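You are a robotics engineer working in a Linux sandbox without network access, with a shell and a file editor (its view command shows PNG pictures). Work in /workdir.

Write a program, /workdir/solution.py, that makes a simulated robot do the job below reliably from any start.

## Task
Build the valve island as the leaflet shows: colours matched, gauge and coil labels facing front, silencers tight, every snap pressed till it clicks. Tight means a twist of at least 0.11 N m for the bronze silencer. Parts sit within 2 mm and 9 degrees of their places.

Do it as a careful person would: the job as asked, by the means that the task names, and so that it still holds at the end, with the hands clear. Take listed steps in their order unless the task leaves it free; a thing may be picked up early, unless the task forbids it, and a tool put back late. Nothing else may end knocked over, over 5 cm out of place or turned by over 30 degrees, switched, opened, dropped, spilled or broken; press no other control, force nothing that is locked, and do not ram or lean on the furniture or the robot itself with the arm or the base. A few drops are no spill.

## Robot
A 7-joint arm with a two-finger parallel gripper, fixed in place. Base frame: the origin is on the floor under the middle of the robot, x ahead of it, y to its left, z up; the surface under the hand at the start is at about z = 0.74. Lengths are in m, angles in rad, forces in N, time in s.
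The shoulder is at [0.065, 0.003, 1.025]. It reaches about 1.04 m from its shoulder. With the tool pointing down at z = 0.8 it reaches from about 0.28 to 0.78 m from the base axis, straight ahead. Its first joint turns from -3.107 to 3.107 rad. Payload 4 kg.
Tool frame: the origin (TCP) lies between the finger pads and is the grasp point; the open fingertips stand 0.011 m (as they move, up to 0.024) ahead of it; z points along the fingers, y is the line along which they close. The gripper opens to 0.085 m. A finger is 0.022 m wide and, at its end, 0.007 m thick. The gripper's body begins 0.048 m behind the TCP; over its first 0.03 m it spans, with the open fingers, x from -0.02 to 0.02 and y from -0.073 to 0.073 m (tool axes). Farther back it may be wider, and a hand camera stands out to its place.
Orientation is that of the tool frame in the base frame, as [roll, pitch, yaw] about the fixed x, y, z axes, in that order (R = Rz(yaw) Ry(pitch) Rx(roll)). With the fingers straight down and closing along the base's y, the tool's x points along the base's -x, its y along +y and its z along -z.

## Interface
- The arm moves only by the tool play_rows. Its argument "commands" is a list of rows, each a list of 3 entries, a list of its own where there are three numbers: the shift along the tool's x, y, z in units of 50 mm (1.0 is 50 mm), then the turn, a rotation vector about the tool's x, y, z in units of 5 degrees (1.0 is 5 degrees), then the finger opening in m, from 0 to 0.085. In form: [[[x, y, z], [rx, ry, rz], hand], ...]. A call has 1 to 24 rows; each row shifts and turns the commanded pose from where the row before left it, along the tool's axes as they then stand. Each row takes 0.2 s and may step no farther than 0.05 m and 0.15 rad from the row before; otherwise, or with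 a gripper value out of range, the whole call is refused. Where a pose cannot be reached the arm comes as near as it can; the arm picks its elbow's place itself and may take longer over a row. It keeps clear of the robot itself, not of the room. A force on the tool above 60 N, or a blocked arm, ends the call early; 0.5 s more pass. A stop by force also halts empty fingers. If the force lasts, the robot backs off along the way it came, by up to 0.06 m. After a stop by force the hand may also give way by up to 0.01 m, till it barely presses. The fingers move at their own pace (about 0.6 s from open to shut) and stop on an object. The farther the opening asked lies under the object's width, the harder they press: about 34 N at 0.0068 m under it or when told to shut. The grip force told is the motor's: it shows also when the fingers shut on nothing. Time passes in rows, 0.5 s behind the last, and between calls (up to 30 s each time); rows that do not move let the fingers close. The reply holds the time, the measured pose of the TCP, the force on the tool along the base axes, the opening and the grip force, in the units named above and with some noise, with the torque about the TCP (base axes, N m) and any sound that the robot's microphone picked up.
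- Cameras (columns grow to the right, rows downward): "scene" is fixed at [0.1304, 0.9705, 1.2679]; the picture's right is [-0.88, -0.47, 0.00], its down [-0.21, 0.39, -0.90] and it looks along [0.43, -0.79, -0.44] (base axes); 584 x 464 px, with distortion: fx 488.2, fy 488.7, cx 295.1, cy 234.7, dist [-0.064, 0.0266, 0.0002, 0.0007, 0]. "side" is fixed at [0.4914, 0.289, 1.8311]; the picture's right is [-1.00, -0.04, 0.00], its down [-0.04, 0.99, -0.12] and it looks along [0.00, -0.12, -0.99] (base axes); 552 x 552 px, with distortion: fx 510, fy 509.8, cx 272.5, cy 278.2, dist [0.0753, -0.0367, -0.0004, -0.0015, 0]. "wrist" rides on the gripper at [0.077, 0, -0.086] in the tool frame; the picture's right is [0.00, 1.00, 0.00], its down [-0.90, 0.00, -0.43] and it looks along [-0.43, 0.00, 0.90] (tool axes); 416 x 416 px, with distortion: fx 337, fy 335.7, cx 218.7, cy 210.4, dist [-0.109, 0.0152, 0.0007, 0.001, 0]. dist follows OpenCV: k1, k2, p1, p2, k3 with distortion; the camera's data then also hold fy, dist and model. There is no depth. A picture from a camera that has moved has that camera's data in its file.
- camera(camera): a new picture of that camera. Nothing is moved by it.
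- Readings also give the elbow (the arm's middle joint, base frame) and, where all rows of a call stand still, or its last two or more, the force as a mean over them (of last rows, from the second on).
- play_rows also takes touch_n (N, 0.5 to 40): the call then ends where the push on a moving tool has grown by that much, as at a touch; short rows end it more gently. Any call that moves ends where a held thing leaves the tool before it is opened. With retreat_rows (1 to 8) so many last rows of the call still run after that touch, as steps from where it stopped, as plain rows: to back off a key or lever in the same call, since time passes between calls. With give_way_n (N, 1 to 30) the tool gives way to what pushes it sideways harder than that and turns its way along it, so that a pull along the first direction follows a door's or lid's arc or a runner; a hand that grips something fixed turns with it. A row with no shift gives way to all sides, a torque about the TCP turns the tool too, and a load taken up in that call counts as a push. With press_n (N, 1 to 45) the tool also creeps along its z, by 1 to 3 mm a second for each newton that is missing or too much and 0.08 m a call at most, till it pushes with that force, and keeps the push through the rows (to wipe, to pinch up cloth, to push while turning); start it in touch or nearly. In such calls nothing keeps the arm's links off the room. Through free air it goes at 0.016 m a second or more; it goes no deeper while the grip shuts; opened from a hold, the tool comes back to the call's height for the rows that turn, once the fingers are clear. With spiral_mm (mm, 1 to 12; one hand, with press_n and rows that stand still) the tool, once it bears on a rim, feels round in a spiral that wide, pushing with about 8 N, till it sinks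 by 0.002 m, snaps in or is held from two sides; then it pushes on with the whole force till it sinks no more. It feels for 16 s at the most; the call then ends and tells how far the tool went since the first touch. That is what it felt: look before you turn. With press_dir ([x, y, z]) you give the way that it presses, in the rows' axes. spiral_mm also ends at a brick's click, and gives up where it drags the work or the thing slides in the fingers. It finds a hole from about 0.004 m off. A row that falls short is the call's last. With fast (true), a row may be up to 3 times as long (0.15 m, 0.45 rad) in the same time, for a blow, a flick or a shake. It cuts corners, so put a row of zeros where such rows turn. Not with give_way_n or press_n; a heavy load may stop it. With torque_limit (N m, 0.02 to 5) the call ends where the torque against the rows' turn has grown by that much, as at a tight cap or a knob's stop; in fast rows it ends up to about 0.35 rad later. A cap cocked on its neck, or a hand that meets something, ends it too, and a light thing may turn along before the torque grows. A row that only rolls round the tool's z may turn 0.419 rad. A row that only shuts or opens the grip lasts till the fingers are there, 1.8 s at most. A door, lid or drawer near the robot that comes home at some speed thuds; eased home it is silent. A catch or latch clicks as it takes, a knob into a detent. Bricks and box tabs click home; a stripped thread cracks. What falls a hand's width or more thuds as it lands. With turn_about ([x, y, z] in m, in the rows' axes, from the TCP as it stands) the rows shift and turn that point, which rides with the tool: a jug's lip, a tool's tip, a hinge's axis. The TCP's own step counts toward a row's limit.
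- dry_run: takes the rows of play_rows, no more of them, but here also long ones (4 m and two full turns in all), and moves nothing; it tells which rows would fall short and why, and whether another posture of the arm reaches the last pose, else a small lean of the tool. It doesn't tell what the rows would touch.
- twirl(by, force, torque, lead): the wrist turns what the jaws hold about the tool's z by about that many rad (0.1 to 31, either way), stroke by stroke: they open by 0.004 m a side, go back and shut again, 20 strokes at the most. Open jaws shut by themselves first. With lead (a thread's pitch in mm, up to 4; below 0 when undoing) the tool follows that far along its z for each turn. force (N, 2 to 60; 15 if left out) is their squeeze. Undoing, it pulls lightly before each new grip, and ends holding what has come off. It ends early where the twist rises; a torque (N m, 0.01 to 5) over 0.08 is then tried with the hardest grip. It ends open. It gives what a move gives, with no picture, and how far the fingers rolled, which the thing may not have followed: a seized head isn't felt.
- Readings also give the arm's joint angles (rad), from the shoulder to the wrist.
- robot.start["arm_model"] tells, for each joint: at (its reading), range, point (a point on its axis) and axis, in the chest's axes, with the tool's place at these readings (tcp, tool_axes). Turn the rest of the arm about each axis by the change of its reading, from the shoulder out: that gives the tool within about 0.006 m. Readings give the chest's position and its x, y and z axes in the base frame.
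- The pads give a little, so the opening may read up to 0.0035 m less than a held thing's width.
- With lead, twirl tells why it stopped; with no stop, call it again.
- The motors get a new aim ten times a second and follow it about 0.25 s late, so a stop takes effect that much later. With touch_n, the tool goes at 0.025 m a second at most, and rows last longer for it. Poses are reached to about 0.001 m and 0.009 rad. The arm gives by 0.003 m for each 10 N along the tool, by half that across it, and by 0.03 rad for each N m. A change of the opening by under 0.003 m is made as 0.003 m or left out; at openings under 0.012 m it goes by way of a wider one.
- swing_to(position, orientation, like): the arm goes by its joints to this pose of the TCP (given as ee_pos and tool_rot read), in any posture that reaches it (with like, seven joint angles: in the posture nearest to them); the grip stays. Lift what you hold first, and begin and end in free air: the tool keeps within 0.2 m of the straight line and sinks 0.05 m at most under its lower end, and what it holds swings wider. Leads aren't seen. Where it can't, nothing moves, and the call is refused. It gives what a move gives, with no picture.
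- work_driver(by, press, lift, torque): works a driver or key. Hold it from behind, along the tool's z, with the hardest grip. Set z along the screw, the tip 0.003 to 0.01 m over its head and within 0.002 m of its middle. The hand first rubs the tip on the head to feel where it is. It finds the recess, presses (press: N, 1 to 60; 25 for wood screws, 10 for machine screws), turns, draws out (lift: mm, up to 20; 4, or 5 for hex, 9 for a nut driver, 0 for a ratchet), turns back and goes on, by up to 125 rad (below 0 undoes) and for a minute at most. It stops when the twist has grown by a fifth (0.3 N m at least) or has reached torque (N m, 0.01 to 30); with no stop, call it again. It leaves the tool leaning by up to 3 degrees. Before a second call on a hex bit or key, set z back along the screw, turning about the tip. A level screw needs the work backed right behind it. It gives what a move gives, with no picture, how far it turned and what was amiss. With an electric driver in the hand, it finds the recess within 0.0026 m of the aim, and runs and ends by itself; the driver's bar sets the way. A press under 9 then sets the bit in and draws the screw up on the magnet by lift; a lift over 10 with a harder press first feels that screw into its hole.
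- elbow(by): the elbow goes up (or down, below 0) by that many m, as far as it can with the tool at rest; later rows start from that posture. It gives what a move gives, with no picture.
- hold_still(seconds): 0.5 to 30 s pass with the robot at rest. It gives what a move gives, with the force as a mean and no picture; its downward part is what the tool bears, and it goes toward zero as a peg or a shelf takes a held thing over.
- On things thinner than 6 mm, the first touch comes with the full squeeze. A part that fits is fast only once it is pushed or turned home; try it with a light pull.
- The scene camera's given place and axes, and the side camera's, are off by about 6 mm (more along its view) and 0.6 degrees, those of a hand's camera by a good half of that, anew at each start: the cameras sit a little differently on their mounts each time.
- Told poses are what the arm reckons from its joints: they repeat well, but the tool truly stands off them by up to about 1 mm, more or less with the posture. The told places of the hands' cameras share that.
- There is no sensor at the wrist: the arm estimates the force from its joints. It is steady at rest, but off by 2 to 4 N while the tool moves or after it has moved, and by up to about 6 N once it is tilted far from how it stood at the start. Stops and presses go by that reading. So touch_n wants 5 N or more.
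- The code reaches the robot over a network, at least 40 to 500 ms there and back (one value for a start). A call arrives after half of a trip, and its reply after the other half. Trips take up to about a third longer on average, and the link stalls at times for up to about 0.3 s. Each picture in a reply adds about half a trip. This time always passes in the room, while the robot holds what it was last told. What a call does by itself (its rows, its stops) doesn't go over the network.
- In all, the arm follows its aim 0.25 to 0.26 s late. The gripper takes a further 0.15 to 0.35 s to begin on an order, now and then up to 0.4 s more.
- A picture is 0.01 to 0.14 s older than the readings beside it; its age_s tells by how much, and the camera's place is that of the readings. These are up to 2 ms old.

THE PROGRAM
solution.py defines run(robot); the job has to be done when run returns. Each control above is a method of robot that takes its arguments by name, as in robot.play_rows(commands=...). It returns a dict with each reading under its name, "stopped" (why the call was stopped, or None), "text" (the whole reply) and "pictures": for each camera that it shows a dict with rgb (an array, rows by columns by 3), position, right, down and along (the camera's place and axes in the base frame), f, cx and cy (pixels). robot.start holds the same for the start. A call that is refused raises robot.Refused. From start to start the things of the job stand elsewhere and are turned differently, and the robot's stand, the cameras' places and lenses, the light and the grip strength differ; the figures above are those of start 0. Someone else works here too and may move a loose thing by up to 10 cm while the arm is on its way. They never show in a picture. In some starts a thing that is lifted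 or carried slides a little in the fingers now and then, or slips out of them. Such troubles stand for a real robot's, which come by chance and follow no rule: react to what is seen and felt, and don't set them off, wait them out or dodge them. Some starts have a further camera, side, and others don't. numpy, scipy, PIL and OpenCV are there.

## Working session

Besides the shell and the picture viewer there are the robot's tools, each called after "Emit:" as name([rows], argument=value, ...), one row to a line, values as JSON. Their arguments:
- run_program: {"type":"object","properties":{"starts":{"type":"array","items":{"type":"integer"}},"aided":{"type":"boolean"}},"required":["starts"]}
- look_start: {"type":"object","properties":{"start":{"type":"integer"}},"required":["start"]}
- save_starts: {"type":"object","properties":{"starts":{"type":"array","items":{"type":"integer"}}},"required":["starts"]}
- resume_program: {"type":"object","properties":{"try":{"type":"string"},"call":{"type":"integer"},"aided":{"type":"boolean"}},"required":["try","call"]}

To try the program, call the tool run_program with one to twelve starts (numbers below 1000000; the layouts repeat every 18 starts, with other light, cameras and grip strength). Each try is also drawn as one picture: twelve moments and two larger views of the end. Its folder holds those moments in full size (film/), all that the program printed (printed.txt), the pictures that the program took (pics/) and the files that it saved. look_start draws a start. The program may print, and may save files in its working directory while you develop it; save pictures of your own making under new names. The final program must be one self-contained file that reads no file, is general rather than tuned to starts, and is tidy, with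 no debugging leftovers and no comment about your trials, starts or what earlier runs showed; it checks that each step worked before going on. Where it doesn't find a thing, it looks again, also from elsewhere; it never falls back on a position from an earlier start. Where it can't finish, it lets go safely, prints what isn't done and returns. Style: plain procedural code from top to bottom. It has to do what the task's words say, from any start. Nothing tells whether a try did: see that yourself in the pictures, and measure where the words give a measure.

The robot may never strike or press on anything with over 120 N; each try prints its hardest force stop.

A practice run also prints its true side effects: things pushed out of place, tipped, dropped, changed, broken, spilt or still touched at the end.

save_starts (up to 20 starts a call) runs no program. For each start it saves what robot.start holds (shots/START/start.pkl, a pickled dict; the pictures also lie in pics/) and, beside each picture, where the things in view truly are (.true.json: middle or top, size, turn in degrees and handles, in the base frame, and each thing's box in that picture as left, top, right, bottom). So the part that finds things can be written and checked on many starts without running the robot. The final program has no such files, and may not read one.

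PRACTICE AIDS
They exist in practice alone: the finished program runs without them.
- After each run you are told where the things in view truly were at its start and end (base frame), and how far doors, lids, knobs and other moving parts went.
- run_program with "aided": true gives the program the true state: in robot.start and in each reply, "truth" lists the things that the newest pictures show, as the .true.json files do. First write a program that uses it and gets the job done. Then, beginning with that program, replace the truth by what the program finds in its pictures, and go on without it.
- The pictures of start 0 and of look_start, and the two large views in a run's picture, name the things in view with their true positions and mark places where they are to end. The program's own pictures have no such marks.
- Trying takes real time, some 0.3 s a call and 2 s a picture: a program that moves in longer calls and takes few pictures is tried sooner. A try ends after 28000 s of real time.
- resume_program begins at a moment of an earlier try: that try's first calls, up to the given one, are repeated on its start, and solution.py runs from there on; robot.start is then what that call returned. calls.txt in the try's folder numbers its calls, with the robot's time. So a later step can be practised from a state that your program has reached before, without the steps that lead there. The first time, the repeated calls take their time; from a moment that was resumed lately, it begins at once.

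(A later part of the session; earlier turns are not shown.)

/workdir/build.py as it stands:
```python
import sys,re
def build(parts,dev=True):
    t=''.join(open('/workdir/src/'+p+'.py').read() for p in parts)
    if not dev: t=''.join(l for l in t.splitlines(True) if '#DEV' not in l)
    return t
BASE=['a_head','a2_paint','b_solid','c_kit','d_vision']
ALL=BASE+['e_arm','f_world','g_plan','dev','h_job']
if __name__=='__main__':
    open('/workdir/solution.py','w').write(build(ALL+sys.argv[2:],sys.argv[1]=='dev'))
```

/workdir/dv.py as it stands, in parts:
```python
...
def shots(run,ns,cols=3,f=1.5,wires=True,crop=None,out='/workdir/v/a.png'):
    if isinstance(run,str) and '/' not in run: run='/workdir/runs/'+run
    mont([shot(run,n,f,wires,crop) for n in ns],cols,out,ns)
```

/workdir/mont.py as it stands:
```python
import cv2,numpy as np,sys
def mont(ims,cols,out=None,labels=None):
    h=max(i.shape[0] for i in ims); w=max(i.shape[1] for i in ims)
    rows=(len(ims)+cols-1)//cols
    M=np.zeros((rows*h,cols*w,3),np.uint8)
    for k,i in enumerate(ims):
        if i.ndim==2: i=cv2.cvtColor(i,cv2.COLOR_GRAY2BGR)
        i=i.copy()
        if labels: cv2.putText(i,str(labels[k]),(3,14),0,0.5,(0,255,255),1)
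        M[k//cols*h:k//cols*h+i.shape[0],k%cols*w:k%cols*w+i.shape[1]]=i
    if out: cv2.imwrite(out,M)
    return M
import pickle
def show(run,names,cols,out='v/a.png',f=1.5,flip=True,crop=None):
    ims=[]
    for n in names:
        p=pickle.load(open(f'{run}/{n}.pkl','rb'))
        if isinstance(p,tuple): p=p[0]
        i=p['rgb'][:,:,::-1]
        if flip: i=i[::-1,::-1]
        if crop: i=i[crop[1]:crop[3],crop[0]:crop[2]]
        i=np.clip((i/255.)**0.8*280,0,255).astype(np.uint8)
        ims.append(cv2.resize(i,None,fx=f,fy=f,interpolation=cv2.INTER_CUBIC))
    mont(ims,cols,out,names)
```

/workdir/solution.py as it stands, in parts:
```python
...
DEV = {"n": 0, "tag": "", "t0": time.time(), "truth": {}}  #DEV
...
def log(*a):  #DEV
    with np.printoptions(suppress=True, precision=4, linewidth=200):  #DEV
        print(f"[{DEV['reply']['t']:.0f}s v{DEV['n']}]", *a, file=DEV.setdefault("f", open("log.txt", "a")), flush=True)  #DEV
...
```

Emit:
run_program(starts=[40000,40001,40002,40003,40004,40005])

```text
start 40000: the program ran to its end; ended at 567 s after 258 calls; force stops 0; side effects: none; picture: runs/030_start40000/film.png
truly, at the start (base frame, m): black solenoid coil middle [0.476, 0.501, 0.754], turned -84.0 degrees; black solenoid coil middle [0.39, 0.327, 0.754], turned -69.0 degrees; black solenoid coil middle [0.467, 0.037, 0.754], turned -88.0 degrees; black solenoid coil middle [0.392, 0.012, 0.754], turned -110.0 degrees; red clamp valve middle [0.694, 0.525, 0.769], turned -90.0 degrees; red coil cap middle [0.725, -0.113, 0.747], turned 106.0 degrees; yellow clamp valve middle [0.617, 0.441, 0.769], turned -99.0 degrees; yellow coil cap middle [0.503, 0.316, 0.747], turned -123.0 degrees; green clamp valve middle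 [0.619, -0.05, 0.769], turned -87.0 degrees; green coil cap middle [0.499, 0.146, 0.747], turned -67.0 degrees; blue clamp valve middle [0.612, -0.104, 0.769], turned -107.0 degrees; blue coil cap middle [0.526, -0.03, 0.747], turned -106.0 degrees; black blanking plate middle [0.72, -0.171, 0.748], turned 112.0 degrees; bronze silencer middle [0.715, 0.43, 0.78], turned -90.0 degrees; bronze silencer middle [0.715, 0.37, 0.78], turned -90.0 degrees; pressure gauge middle [0.715, -0.03, 0.781], turned -90.0 degrees
truly, at the end (base frame, m): black solenoid coil middle [0.476, 0.501, 0.754], turned -84.0 degrees; black solenoid coil middle [0.39, 0.327, 0.754], turned -69.0 degrees; black solenoid coil middle [0.397, -0.327, 0.754], turned -133.0 degrees; black solenoid coil middle [0.392, 0.012, 0.754], turned -110.0 degrees; red clamp valve middle [0.694, 0.525, 0.769], turned -90.0 degrees; red coil cap middle [0.484, -0.225, 0.747], turned 138.0 degrees; yellow clamp valve middle [0.617, 0.441, 0.769], turned -99.0 degrees; yellow coil cap middle [0.503, 0.316, 0.747], turned -123.0 degrees; green clamp valve middle [0.619, -0.05, 0.769], turned -87.0 degrees; green coil cap middle [0.499, 0.146, 0.747], turned -67.0 degrees; blue clamp valve middle [0.612, -0.104, 0.769], turned -107.0 degrees; blue coil cap middle [0.464, -0.116, 0.747], turned -118.0 degrees; black blanking plate middle [0.72, -0.171, 0.748], turned 112.0 degrees; bronze silencer middle [0.715, 0.43, 0.78], turned -90.0 degrees; bronze silencer middle [0.715, 0.37, 0.78], turned -90.0 degrees; pressure gauge middle [0.715, -0.03, 0.781], turned -90.0 degrees
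edge 0.20500000000000002
-- red cap 0.024 0.03
red cap moved to [0.229 0.03 ]
red cap moved to [ 0.484 -0.225]
-- fitting 0.018 0.34
fitting moved to [0.23  0.347]
fitting moved to [0.354 0.464]
-- coil 1 0.032 -0.22
coil 1 moved to [ 0.239 -0.223]
coil 1 it slipped out of the fingers
coil 1 moved to [ 0.396 -0.344]
-- blue cap 0.032 -0.09
blue cap moved to [ 0.237 -0.09 ]
blue cap moved to [ 0.464 -0.116]
Not done: blanking plate, red valve, yellow valve, green valve, blue valve, coil on the red valve, coil on the yellow valve, coil on the green valve, coil on the blue valve, red cap, yellow cap, green cap, blue cap, back silencer, front silencer, push-in fitting, gauge.

start 40001: the program ran to its end; ended at 433 s after 222 calls; force stops 0; side effects: none; picture: runs/030_start40001/film.png
truly, at the start (base frame, m): black solenoid coil middle [0.521, 0.419, 0.754], turned -51.0 degrees; black solenoid coil middle [0.459, 0.21, 0.754], turned -87.0 degrees; black solenoid coil middle [0.397, -0.103, 0.754], turned -125.0 degrees; black solenoid coil middle [0.512, -0.211, 0.754], turned -73.0 degrees; red clamp valve middle [0.638, 0.417, 0.754], turned -40.0 degrees; red coil cap middle [0.494, 0.269, 0.747], turned 160.0 degrees; yellow clamp valve middle [0.62, 0.335, 0.769], turned -91.0 degrees; yellow coil cap middle [0.447, 0.346, 0.747], turned -6.0 degrees; green clamp valve middle [0.616, -0.144, 0.769], turned -115.0 degrees; green coil cap middle [0.665, 0.29, 0.747], turned 98.0 degrees; blue clamp valve middle [0.604, -0.202, 0.769], turned -90.0 degrees; blue coil cap middle [0.707, 0.141, 0.747], turned 99.0 degrees; black blanking plate middle [0.598, -0.39, 0.748], turned 128.0 degrees; bronze silencer middle [0.715,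 0.33, 0.78], turned -90.0 degrees; bronze silencer middle [0.715, 0.27, 0.78], turned -90.0 degrees; pressure gauge middle [0.715, -0.13, 0.781], turned -90.0 degrees
truly, at the end (base frame, m): black solenoid coil middle [0.521, 0.419, 0.754], turned -51.0 degrees; black solenoid coil middle [0.459, 0.21, 0.754], turned -87.0 degrees; black solenoid coil middle [0.383, -0.201, 0.754], turned -126.0 degrees; black solenoid coil middle [0.512, -0.211, 0.754], turned -73.0 degrees; red clamp valve middle [0.638, 0.417, 0.754], turned -40.0 degrees; red coil cap middle [0.344, 0.39, 0.747], turned -177.0 degrees; yellow clamp valve middle [0.62, 0.335, 0.769], turned -91.0 degrees; yellow coil cap middle [0.447, 0.346, 0.747], turned -6.0 degrees; green clamp valve middle [0.616, -0.144, 0.769], turned -115.0 degrees; green coil cap middle [0.665, 0.29, 0.747], turned 98.0 degrees; blue clamp valve middle [0.604, -0.202, 0.769], turned -90.0 degrees; blue coil cap middle [0.348, 0.279, 0.747], turned 131.0 degrees; black blanking plate middle [0.598, -0.39, 0.748], turned 128.0 degrees; bronze silencer middle [0.715, 0.33, 0.78], turned -90.0 degrees; bronze silencer middle [0.715, 0.27, 0.78], turned -90.0 degrees; pressure gauge middle [0.715, -0.13, 0.781], turned -90.0 degrees
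edge 0.20600000000000002
-- red cap 0.026 0.02
red cap moved to [0.232 0.02 ]
red cap moved to [0.342 0.388]
-- fitting 0.014 -0.03
fitting moved to [ 0.23  -0.029]
fitting moved to [ 0.437 -0.312]
-- coil 1 0.024 -0.17
coil 1 moved to [ 0.231 -0.173]
coil 1 moved to [ 0.385 -0.203]
-- blue cap 0.035 0.25
blue cap moved to [0.241 0.25 ]
blue cap moved to [0.348 0.278]
Not done: blanking plate, red valve, yellow valve, green valve, blue valve, coil on the red valve, coil on the yellow valve, coil on the green valve, coil on the blue valve, red cap, yellow cap, green cap, blue cap, back silencer, front silencer, push-in fitting, gauge.

start 40002: the program ran to its end; ended at 490 s after 242 calls; force stops 0; side effects: none; picture: runs/030_start40002/film.png
truly, at the start (base frame, m): black solenoid coil middle [0.4, 0.46, 0.754], turned -81.0 degrees; black solenoid coil middle [0.406, 0.323, 0.754], turned -87.0 degrees; black solenoid coil middle [0.48, -0.061, 0.754], turned -65.0 degrees; black solenoid coil middle [0.53, -0.206, 0.754], turned -94.0 degrees; red clamp valve middle [0.644, 0.487, 0.754], turned -88.0 degrees; red coil cap middle [0.717, 0.228, 0.747], turned -49.0 degrees; yellow clamp valve middle [0.604, 0.391, 0.769], turned -75.0 degrees; yellow coil cap middle [0.487, 0.26, 0.747], turned -123.0 degrees; green clamp valve middle [0.636, -0.084, 0.754], turned 142.0 degrees; green coil cap middle [0.72, -0.187, 0.747], turned 165.0 degrees; blue clamp valve middle [0.631, -0.16, 0.769], turned -102.0 degrees; blue coil cap middle [0.418, 0.051, 0.747], turned 101.0 degrees; black blanking plate middle [0.698, 0.07, 0.748], turned -87.0 degrees; bronze silencer middle [0.715, 0.38, 0.78], turned -90.0 degrees; bronze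 silencer middle [0.715, 0.32, 0.78], turned -90.0 degrees; pressure gauge middle [0.715, -0.08, 0.781], turned -90.0 degrees
truly, at the end (base frame, m): black solenoid coil middle [0.412, -0.187, 0.754], turned -114.0 degrees; black solenoid coil middle [0.406, 0.323, 0.754], turned -87.0 degrees; black solenoid coil middle [0.48, -0.061, 0.754], turned -65.0 degrees; black solenoid coil middle [0.53, -0.206, 0.754], turned -94.0 degrees; red clamp valve middle [0.644, 0.487, 0.754], turned -88.0 degrees; red coil cap middle [0.406, -0.335, 0.747], turned 148.0 degrees; yellow clamp valve middle [0.604, 0.391, 0.769], turned -75.0 degrees; yellow coil cap middle [0.487, 0.26, 0.747], turned -123.0 degrees; green clamp valve middle [0.636, -0.084, 0.754], turned 142.0 degrees; green coil cap middle [0.72, -0.187, 0.747], turned 165.0 degrees; blue clamp valve middle [0.631, -0.16, 0.769], turned -102.0 degrees; blue coil cap middle [0.419, 0.038, 0.747], turned 97.0 degrees; black blanking plate middle [0.698, 0.07, 0.748], turned -87.0 degrees; bronze silencer middle [0.715, 0.38, 0.78], turned -90.0 degrees; bronze silencer middle [0.715, 0.32, 0.78], turned -90.0 degrees; pressure gauge middle [0.715, -0.08, 0.781], turned -90.0 degrees
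edge 0.20600000000000002
-- red cap 0.021 -0.18
red cap moved to [ 0.227 -0.18 ]
red cap moved to [ 0.405 -0.333]
-- fitting 0.017 0.16
fitting moved to [0.221 0.17 ]
fitting it slipped out of the fingers
fitting moved to [0.427 0.173]
-- coil 1 0.033 0.02
coil 1 moved to [0.242 0.021]
coil 1 moved to [ 0.416 -0.189]
-- blue cap 0.022 0.04
blue cap moved to [0.228 0.04 ]
blue cap the fingers did not shut on it
blue cap moved to [0.418 0.038]
Not done: blanking plate, red valve, yellow valve, green valve, blue valve, coil on the red valve, coil on the yellow valve, coil on the green valve, coil on the blue valve, red cap, yellow cap, green cap, blue cap, back silencer, front silencer, push-in fitting, gauge.

start 40003: the program ran to its end; ended at 425 s after 231 calls; force stops 0; side effects: none; picture: runs/030_start40003/film.png
truly, at the start (base frame, m): black solenoid coil middle [0.438, 0.425, 0.754], turned -64.0 degrees; black solenoid coil middle [0.427, 0.24, 0.754], turned -87.0 degrees; black solenoid coil middle [0.475, -0.088, 0.754], turned -76.0 degrees; black solenoid coil middle [0.379, -0.163, 0.754], turned -83.0 degrees; red clamp valve middle [0.596, 0.396, 0.769], turned -113.0 degrees; red coil cap middle [0.689, 0.094, 0.747], turned 128.0 degrees; yellow clamp valve middle [0.587, 0.326, 0.769], turned -88.0 degrees; yellow coil cap middle [0.499, 0.086, 0.747], turned 57.0 degrees; green clamp valve middle [0.614, -0.133, 0.769], turned -75.0 degrees; green coil cap middle [0.67, 0.144, 0.747], turned -155.0 degrees; blue clamp valve middle [0.625, -0.205, 0.769], turned -111.0 degrees; blue coil cap middle [0.734, 0.184, 0.747], turned -59.0 degrees; black blanking plate middle [0.618, -0.305, 0.748], turned 24.0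 degrees; bronze silencer middle [0.715, 0.33, 0.78], turned -90.0 degrees; bronze silencer middle [0.715, 0.27, 0.78], turned -90.0 degrees; pressure gauge middle [0.715, -0.13, 0.781], turned -90.0 degrees
truly, at the end (base frame, m): black solenoid coil middle [0.476, -0.24, 0.754], turned -140.0 degrees; black solenoid coil middle [0.427, 0.24, 0.754], turned -87.0 degrees; black solenoid coil middle [0.475, -0.088, 0.754], turned -76.0 degrees; black solenoid coil middle [0.379, -0.163, 0.754], turned -83.0 degrees; red clamp valve middle [0.596, 0.396, 0.769], turned -113.0 degrees; red coil cap middle [0.405, -0.334, 0.747], turned 73.0 degrees; yellow clamp valve middle [0.587, 0.326, 0.769], turned -88.0 degrees; yellow coil cap middle [0.499, 0.086, 0.747], turned 57.0 degrees; green clamp valve middle [0.614, -0.133, 0.769], turned -75.0 degrees; green coil cap middle [0.67, 0.144, 0.747], turned -155.0 degrees; blue clamp valve middle [0.625, -0.205, 0.769], turned -111.0 degrees; blue coil cap middle [0.421, 0.013, 0.747], turned -172.0 degrees; black blanking plate middle [0.618, -0.305, 0.748], turned 24.0 degrees; bronze silencer middle [0.715, 0.33, 0.78], turned -90.0 degrees; bronze silencer middle [0.715, 0.27, 0.78], turned -90.0 degrees; pressure gauge middle [0.715, -0.13, 0.781], turned -90.0 degrees
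edge 0.20600000000000002
-- red cap 0.019 -0.24
red cap moved to [ 0.225 -0.24 ]
red cap the fingers did not shut on it
red cap moved to [ 0.405 -0.333]
-- fitting 0.02 0.21
fitting moved to [0.23  0.219]
fitting moved to [0.346 0.347]
-- coil 1 0.023 -0.06
coil 1 moved to [ 0.232 -0.062]
coil 1 moved to [ 0.478 -0.243]
-- blue cap 0.046 -0.14
blue cap moved to [ 0.252 -0.14 ]
blue cap moved to [0.42  0.013]
Not done: blanking plate, red valve, yellow valve, green valve, blue valve, coil on the red valve, coil on the yellow valve, coil on the green valve, coil on the blue valve, red cap, yellow cap, green cap, blue cap, back silencer, front silencer, push-in fitting, gauge.

start 40004: the program ran to its end; ended at 508 s after 271 calls; force stops 0; side effects: island adaptor on the floor; picture: runs/030_start40004/film.png
truly, at the start (base frame, m): black solenoid coil middle [0.5, 0.547, 0.754], turned -49.0 degrees; black solenoid coil middle [0.472, 0.435, 0.754], turned -55.0 degrees; black solenoid coil middle [0.495, 0.024, 0.754], turned -70.0 degrees; black solenoid coil middle [0.412, 0.022, 0.754], turned -100.0 degrees; red clamp valve middle [0.648, 0.567, 0.769], turned -99.0 degrees; red coil cap middle [0.46, 0.359, 0.747], turned 9.0 degrees; yellow clamp valve middle [0.598, 0.482, 0.769], turned -110.0 degrees; yellow coil cap middle [0.417, 0.214, 0.747], turned -92.0 degrees; green clamp valve middle [0.691, 0.15, 0.769], turned -53.0 degrees; green coil cap middle [0.378, 0.173, 0.747], turned 90.0 degrees; blue clamp valve middle [0.588, 0.014, 0.769], turned -80.0 degrees; blue coil cap middle [0.378, 0.092, 0.747], turned -92.0 degrees; black blanking plate middle [0.724, -0.115, 0.748], turned -174.0 degrees; bronze silencer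 middle [0.715, 0.48, 0.78], turned -90.0 degrees; bronze silencer middle [0.715, 0.42, 0.78], turned -90.0 degrees; pressure gauge middle [0.715, 0.02, 0.781], turned -90.0 degrees
truly, at the end (base frame, m): black solenoid coil middle [0.5, 0.547, 0.754], turned -49.0 degrees; black solenoid coil middle [0.472, 0.435, 0.754], turned -55.0 degrees; black solenoid coil middle [0.495, 0.024, 0.754], turned -70.0 degrees; black solenoid coil middle [0.38, 0.357, 0.754], turned -59.0 degrees; red clamp valve middle [0.648, 0.567, 0.769], turned -99.0 degrees; red coil cap middle [0.499, -0.195, 0.747], turned -57.0 degrees; yellow clamp valve middle [0.598, 0.482, 0.769], turned -110.0 degrees; yellow coil cap middle [0.417, 0.214, 0.747], turned -92.0 degrees; green clamp valve middle [0.691, 0.15, 0.769], turned -53.0 degrees; green coil cap middle [0.378, 0.173, 0.747], turned 90.0 degrees; blue clamp valve middle [0.588, 0.014, 0.769], turned -80.0 degrees; blue coil cap middle [0.44, -0.296, 0.747], turned -148.0 degrees; black blanking plate middle [0.724, -0.115, 0.748], turned -174.0 degrees; bronze silencer middle [0.715, 0.48, 0.78], turned -90.0 degrees; bronze silencer middle [0.715, 0.42, 0.78], turned -90.0 degrees; pressure gauge middle [0.715, 0.02, 0.781], turned -90.0 degrees
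edge 0.20600000000000002
-- red cap 0.012 -0.07
red cap moved to [ 0.218 -0.07 ]
red cap moved to [ 0.499 -0.195]
-- fitting 0.024 -0.17
fitting moved to [ 0.225 -0.179]
fitting the fingers did not shut on it
fitting it was not found
-- coil 1 0.033 0.19
coil 1 moved to [0.242 0.192]
coil 1 moved to [0.384 0.359]
-- blue cap 0.023 0.04
blue cap moved to [0.229 0.04 ]
blue cap moved to [ 0.438 -0.295]
Not done: blanking plate, red valve, yellow valve, green valve, blue valve, coil on the red valve, coil on the yellow valve, coil on the green valve, coil on the blue valve, red cap, yellow cap, green cap, blue cap, back silencer, front silencer, push-in fitting, gauge.

start 40005: the program ran to its end; ended at 482 s after 252 calls; force stops 0; side effects: none; picture: runs/030_start40005/film.png
truly, at the start (base frame, m): black solenoid coil middle [0.417, 0.407, 0.754], turned -114.0 degrees; black solenoid coil middle [0.488, 0.326, 0.754], turned -96.0 degrees; black solenoid coil middle [0.541, -0.088, 0.754], turned -88.0 degrees; black solenoid coil middle [0.483, -0.15, 0.754], turned -76.0 degrees; red clamp valve middle [0.59, 0.438, 0.769], turned -84.0 degrees; red coil cap middle [0.748, 0.209, 0.747], turned -34.0 degrees; yellow clamp valve middle [0.588, 0.386, 0.769], turned -80.0 degrees; yellow coil cap middle [0.35, 0.32, 0.747], turned 32.0 degrees; green clamp valve middle [0.617, -0.085, 0.769], turned -101.0 degrees; green coil cap middle [0.662, 0.286, 0.747], turned 120.0 degrees; blue clamp valve middle [0.592, -0.197, 0.769], turned -107.0 degrees; blue coil cap middle [0.46, 0.146, 0.747], turned -71.0 degrees; black blanking plate middle [0.338, -0.01, 0.748], turned -163.0 degrees; bronze silencer middle [0.715, 0.38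, 0.78], turned -90.0 degrees; bronze silencer middle [0.715, 0.32, 0.78], turned -90.0 degrees; pressure gauge middle [0.715, -0.08, 0.781], turned -90.0 degrees
truly, at the end (base frame, m): black solenoid coil middle [0.35, 0.431, 0.754], turned -97.0 degrees; black solenoid coil middle [0.488, 0.326, 0.754], turned -96.0 degrees; black solenoid coil middle [0.541, -0.088, 0.754], turned -88.0 degrees; black solenoid coil middle [0.483, -0.15, 0.754], turned -76.0 degrees; red clamp valve middle [0.59, 0.438, 0.769], turned -84.0 degrees; red coil cap middle [0.376, 0.212, 0.747], turned -64.0 degrees; yellow clamp valve middle [0.588, 0.386, 0.769], turned -80.0 degrees; yellow coil cap middle [0.35, 0.32, 0.747], turned 32.0 degrees; green clamp valve middle [0.617, -0.085, 0.769], turned -101.0 degrees; green coil cap middle [0.662, 0.286, 0.747], turned 120.0 degrees; blue clamp valve middle [0.592, -0.197, 0.769], turned -107.0 degrees; blue coil cap middle [0.352, -0.245, 0.747], turned -132.0 degrees; black blanking plate middle [0.338, -0.01, 0.748], turned -163.0 degrees; bronze silencer middle [0.715, 0.38, 0.78], turned -90.0 degrees; bronze silencer middle [0.715, 0.32, 0.78], turned -90.0 degrees; pressure gauge middle [0.715, -0.08, 0.781], turned -90.0 degrees
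edge 0.20500000000000002
-- red cap 0.026 0.28
red cap moved to [0.231 0.28 ]
red cap moved to [0.375 0.213]
-- fitting 0.016 0.23
fitting moved to [0.212 0.234]
fitting moved to [ 0.462 -0.259]
-- coil 1 0.028 0.01
coil 1 moved to [0.234 0.007]
coil 1 moved to [0.354 0.43 ]
-- blue cap 0.024 -0.1
blue cap moved to [ 0.229 -0.1  ]
blue cap moved to [ 0.346 -0.239]
Not done: blanking plate, red valve, yellow valve, green valve, blue valve, coil on the red valve, coil on the yellow valve, coil on the green valve, coil on the blue valve, red cap, yellow cap, green cap, blue cap, back silencer, front silencer, push-in fitting, gauge.
```

```bash
cd /workdir && grep -n "NEAR fitting" -A42 runs/030_start40004/log.txt | cut -c1-200; for s in 40002 40003; do grep -B6 -A6 "did not shut" runs/030_start$s/log.txt | cut -c1-200; echo; done
```

```text
39:[161s v17] NEAR fitting 0.023642340152197308 -0.16934257627311444
40-[161s v17]   plan fitting [0.7509 0.2247 0.749 ] cost 101.8 w18 tip [-0. -4. 11.] h-30 l15 o31 -> (array([ 0.22, -0.18,  0.75]), array([-0.,  1.,  0.])) h57 l15 o31
41-[171s v18]   plan fitting [0.7504 0.2245 0.749 ] cost 101.7 w18 tip [-0. -4. 11.] h-30 l15 o31 -> (array([ 0.22, -0.18,  0.75]), array([-0.,  1., -0.])) h57 l15 o31
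42-[179s v18]     down [-0.6  0.  -0. ] F [ 2. -1. -2.] w 31.3 0.0  
43-[180s v18]     shut [-0.6  0.1 -0. ] F [ 2. -2. -2.] w 18.7 34.4  
44-[193s v19]   grip 0.42 [-1.4  0.5  1.4] [-0.1  0.5  0.2] w 0.0187 [ 0.42  0.35  0.33  0.27 -0.31  0.42  0.38  0.27 -0.05]
45-[201s v19]     set down [ 0.6 -0.2 -0.2] F [ 0. -2.  6.] w 18.7 34.1  
46-[203s v19]     eased  F [-0. -2. -0.] w 18.7 34.2  
47-[216s v20]   found fitting [ 0.2246 -0.1711  0.749 ] up [-0.  1. -0.] yaw 146 e/c/s 0.76 0.69 1.00
48-[216s v20]   plan fitting [ 0.2246 -0.1711  0.749 ] cost 102.2 w18 tip [ 2. -5. 17.] h-90 l-15 o42 -> (array([ 0.4 , -0.34,  0.75]), array([-0.,  1., -0.])) h-89 l-15 o42
49-[223s v21]   plan fitting [ 0.2237 -0.1718  0.749 ] cost 101.9 w18 tip [ 0. -4. 11.] h-120 l-15 o31 -> (array([ 0.4 , -0.34,  0.75]), array([-0.,  1.,  0.])) h-119 l-15 o31
50-[227s v22]   plan fitting [ 0.224  -0.1715  0.749 ] cost 101.8 w18 tip [ 0. -4. 11.] h-120 l-15 o31 -> (array([ 0.4 , -0.34,  0.75]), array([-0.,  1.,  0.])) h-119 l-15 o31
51-[234s v22]    . thud, thud  w 0.0309 [0.2227, -0.1717, 0.7682]
52-[234s v22]     down [-1.1  0.6 -0.5] F [ 0. -2. -1.] w 30.9 0.0  
53-[236s v22]     shut [-1.   0.6 -0.4] F [ 0. -2. -1.] w 7.5 0.1  
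54-[238s v22] TROUBLE fitting the fingers did not shut on it
55-[242s v22]   plan fitting [ 0.224  -0.1715  0.749 ] cost 102.6 w18 tip [ 3. -5. 17.] h-80 l-15 o44 -> (array([ 0.4 , -0.34,  0.75]), array([-0.,  1.,  0.])) h-79 l-15 o44
56-[247s v23]   lost fitting [ 0.224  -0.1715  0.749 ] e/c/s 0.00 -0.90 1.00
57-[320s v37] TROUBLE fitting it was not found
58-[323s v37] NEAR coil 1 0.03275660850931802 0.18889928902235933
59-[323s v37]   plan coil 1 [0.4128 0.0219 0.7537] cost 101.3 w24 tip [ 0. -5.  7.] h-10 l-15 o36 -> (array([0.24, 0.19, 0.74]), array([-0.,  0.,  1.])) h33 l-15 o36
60-[329s v38]   lost coil 3 [0.495  0.0245 0.7537] e/c/s 0.72 0.06 0.61
61-[329s v38]   twins [1.96 1.1  1.32 0.98]
62-[329s v38]   plan coil 1 [0.4122 0.0218 0.7537] cost 101.2 w24 tip [-0. -5.  7.] h-10 l-15 o36 -> (array([0.24, 0.19, 0.74]), array([-0.,  0.,  1.])) h33 l-15 o36
63-[336s v38]     down [-0.5  0.2 -0.3] F [-0. -1. -1.] w 36.4 0.1  
64-[338s v38]     shut [-0.5  0.1 -0.2] F [ 0. -1. -0.] w 24.1 32.7  
65-[346s v39]   grip 1.0 [-0.2 -0.  -0.1] [ 0.   0.1 -0. ] w 0.0241 [1.   0.92 0.52 0.31 0.21 0.88 0.43]
66-[354s v39]     set down [-0.2  0.   0.1] F [ 0. -1.  4.] w 24.1 33.2  
67-[356s v39]     eased  F [ 0. -1.  1.] w 24.1 33.2  
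68-[373s v41]   found coil 1 [0.2393 0.1899 0.7537] up [-0. -0.  1.] yaw -56 e/c/s 0.92 0.94 1.00
69-[373s v41]   plan coil 1 [0.2393 0.1899 0.7537] cost 101.4 w24 tip [-1. -5.  7.] h20 l-15 o41 -> (array([0.38, 0.36, 0.74]), array([-0., -0.,  1.])) h21 l-15 o41
70-[380s v42]   label -0.62 [0.07 0.04]
71-[380s v42]   detour
72-[388s v43]   label 0.42 [0.55 0.2 ]
73-[388s v43]   plan coil 1 [0.2387 0.1897 0.7537] cost 101.8 w24 tip [-0. -5.  7.] h30 l-15 o37 -> (array([0.38, 0.36, 0.74]), array([-0., -0.,  1.])) h31 l-15 o37
74-[388s v43]   detour
75-[398s v44]   plan coil 1 [0.2385 0.1898 0.7537] cost 101.3 w24 tip [-0. -5.  7.] h30 l-15 o37 -> (array([0.38, 0.36, 0.74]), array([-0., -0.,  1.])) h31 l-15 o37
76-[404s v44]     down [ 0.7 -0.2 -0.3] F [ 0. -1. -0.] w 37.1 0.0  
77-[406s v44]     shut [ 0.7  0.  -0.2] F [-0. -0.  0.] w 24.1 33.5  
78-[414s v45]   grip 1.06 [-0.2  0.1 -0.1] [0.  0.2 0. ] w 0.0241 [1.06 1.   0.38 0.09 0.08 1.03 0.45]
79-[422s v45]     set down [ 0.4 -0.1  0. ] F [ 1. -3.  4.] w 24.1 33.3  
80-[423s v45]     eased  F [ 1. -2.  2.] w 24.1 32.6  
81-[425s v45] NEAR blue cap 0.022799208212005054 0.04238730155031037
[428s v32]   found blue cap [0.2316 0.0378 0.7481] up [ 0.  1. -0.] yaw -30 e/c/s 0.84 1.04 1.00
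[428s v32]   plan blue cap [0.2316 0.0378 0.7481] cost 102.5 w17 tip [-6. -1.  7.] h-30 l-30 o26 -> (array([0.35, 0.44, 0.75]), array([ 0.,  1., -0.])) h14 l-30 o26
[435s v33]   twins [1.53 1.58]
[435s v33]   plan blue cap [0.2314 0.0371 0.7481] cost 102.5 w17 tip [-6.  1.  7.] h-30 l-30 o27 -> (array([0.35, 0.42, 0.75]), array([ 0., -1.,  0.])) h14 l-30 o27
[442s v33]     down [-0.4 -0.  -0. ] F [1. 2. 1.] w 27.2 0.1  
[443s v33]     shut [-0.1 -0.2 -0.3] F [1. 1. 2.] w 6.5 0.0  
[445s v33] TROUBLE blue cap the fingers did not shut on it
[450s v33]   plan blue cap [0.2314 0.0371 0.7481] cost 103.0 w17 tip [1. 1. 1.] h70 l-30 o30 -> (array([0.35, 0.42, 0.75]), array([ 0., -1.,  0.])) h114 l-30 o30
[456s v34]   lost blue cap [0.2301 0.0381 0.7481] e/c/s 0.03 -1.11 1.00
[456s v34]   found blue cap [0.3131 0.075  0.7465] up [-0. -0.  1.] yaw 0 e/c/s 1.00 1.19 0.50
[456s v34]   twins [2.19 1.81]
[456s v34]   plan blue cap [0.3131 0.075  0.7465] cost 102.2 w17 tip [-3. -5.  4.] h60 l-15 o29 -> (array([0.42, 0.04, 0.74]), array([-0., -0.,  1.])) h50 l-15 o29
[461s v35]   twins [2.12 1.93]

[114s v14]   found red cap [ 0.2275 -0.2392  0.7478] up [-0. -0.  1.] yaw 0 e/c/s 0.93 0.95 1.00
[114s v14]   plan red cap [ 0.2275 -0.2392  0.7478] cost 101.2 w17 tip [ 0. -0.  3.] h-20 l0 o29 -> (array([ 0.41, -0.33,  0.74]), array([-0., -0.,  1.])) h-9 l0 o29
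[121s v15]   twins [1.93 1.8 ]
[121s v15]   plan red cap [ 0.2257 -0.2397  0.7478] cost 101.2 w17 tip [-0.  0.  3.] h-20 l0 o29 -> (array([ 0.41, -0.33,  0.74]), array([-0., -0.,  1.])) h-9 l0 o29
[128s v15]     down [ 0.4  0.1 -0.3] F [-1. -0. -0.] w 28.7 0.1  
[130s v15]     shut [ 0.4  0.1 -0.3] F [-1. -0. -0.] w 7.3 0.1  
[131s v15] TROUBLE red cap the fingers did not shut on it
[135s v15]   plan red cap [ 0.2257 -0.2397  0.7478] cost 101.7 w17 tip [ 0. -0.  3.] h-90 l0 o29 -> (array([ 0.41, -0.33,  0.74]), array([-0., -0.,  1.])) h-79 l0 o29
[141s v16]   lost red cap [ 0.2257 -0.2397  0.7478] e/c/s 0.00 -1.01 1.00
[141s v16]   found red cap [ 0.2296 -0.1896  0.7478] up [0. 0. 1.] yaw 0 e/c/s 0.94 1.00 1.00
[141s v16]   twins [1.94 1.76]
[141s v16]   plan red cap [ 0.2296 -0.1896  0.7478] cost 102.2 w17 tip [0. 6. 4.] h-90 l-15 o29 -> (array([ 0.41, -0.33,  0.74]), array([0., 0., 1.])) h-86 l-15 o29
[146s v17]   twins [1.94 1.77]
```

```bash
cd /workdir && python - <<'E'
from dv import *
shots('030_start40004',[20,21,22,23],cols=4,f=1.1)
E
sed -n 1,3p runs/030_start40004/calls.txt | cut -c1-200; grep -n "" runs/030_start40004/calls.txt | awk -F'[ :]+' '{print}' | sed -n 100,125p | cut -c1-160
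```

```text
1 8.8 s swing_to
2 10.0 s play_rows
3 11.2 s hold_still
100:100 204.1 s play_rows
101:101 205.4 s play_rows
102:102 206.7 s play_rows
103:103 209.9 s play_rows
104:104 211.0 s play_rows
105:105 211.9 s play_rows
106:106 214.6 s play_rows
107:107 215.8 s hold_still
108:108 216.0 s camera
109:109 221.5 s play_rows
110:110 222.7 s hold_still
111:111 222.8 s camera
112:112 226.1 s play_rows
113:113 227.3 s hold_still
114:114 227.5 s camera
115:115 230.6 s play_rows
116:116 234.1 s play_rows
117:117 236.0 s play_rows
118:118 237.9 s play_rows
119:119 239.2 s play_rows
120:120 240.6 s play_rows
121:121 242.2 s play_rows
122:122 245.9 s play_rows
123:123 247.1 s hold_still
124:124 247.3 s camera
125:125 248.5 s play_rows
```

View /workdir/v/a.png

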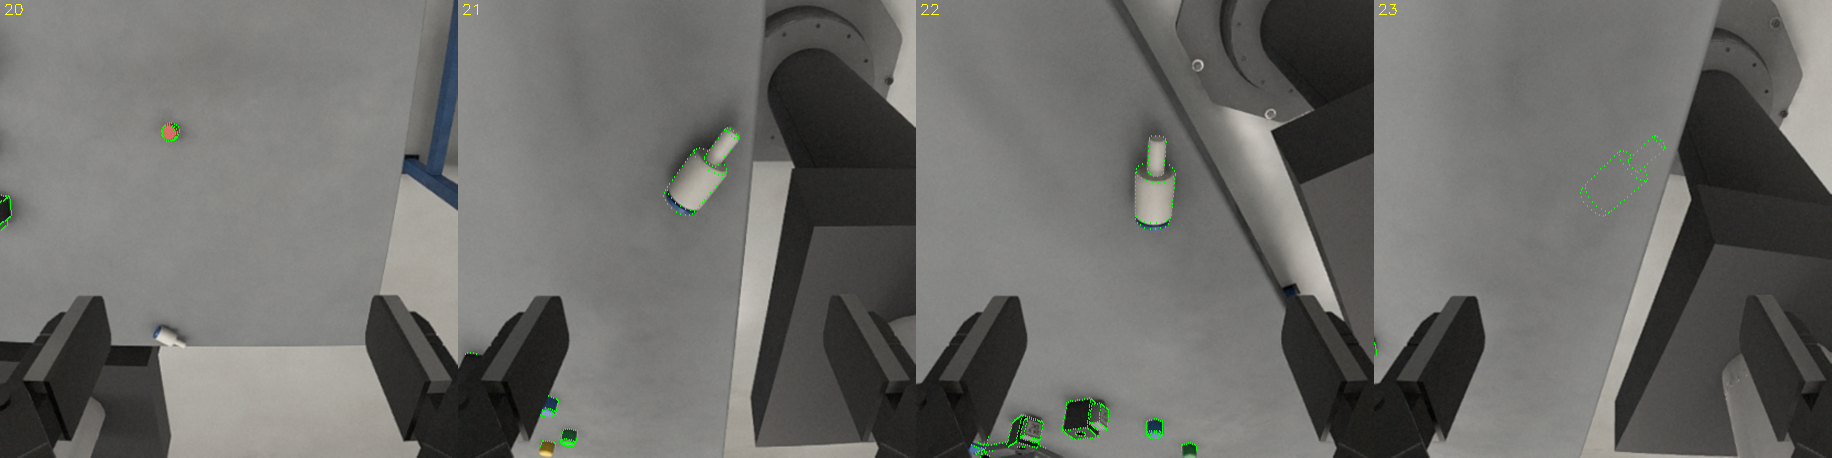

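```bash
cd /workdir && python build.py final && cp solution.py cand_031_final.py && diff cand_028_final.py solution.py; python -m pyflakes solution.py 2>/dev/null; awk 'length>125' solution.py | wc -l; grep -c "DEV\|log(\|truth\|open(" solution.py
```

```text
710c710
<     return ((np.abs(local[..., 0]) < 0.64) & (local[..., 1] < 0.33) & (points[..., 0] > 0.235)
---
>     return ((np.abs(local[..., 0]) < 0.64) & (local[..., 1] < 0.33) & (points[..., 0] > STATE["edge"])
952a953,963
> def find_edge(views):
>     """Finds how near to the robot the bench begins: along its edge the brightness jumps."""
>     x, y = np.meshgrid(np.arange(160, 280) * MM, np.arange(-350, 550, 10) * MM)
>     jumps = 0
>     for view in views:
>         pixels = project(view, np.stack([x, y, STATE["bench"] + 0 * x], -1))
>         slope = np.gradient(np.log(sample(view["rgb"], pixels).mean(2) + 5), axis=1)
>         jumps += np.sum(np.minimum(np.abs(slope), 0.1) * inside_picture(view, pixels, 3), 0)
>     STATE["edge"] = x[0, np.argmax(jumps)] + 3 * MM
> 
> 
1418a1430,1431
>     find_edge(views)
>     for view in views + close:
1825,1826c1838,1839
<     STATE.update(robot=robot, opening=FULL_OPENING, camera=CAMERA_ON_TOOL, bench=NOMINAL_BENCH, things=list_things(),
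<                  held=None, clicks=0, pops=0, pictures=0)
---
>     STATE.update(robot=robot, opening=FULL_OPENING, camera=CAMERA_ON_TOOL, bench=NOMINAL_BENCH, edge=0,
>                  things=list_things(), held=None, clicks=0, pops=0, pictures=0)
0
5
```

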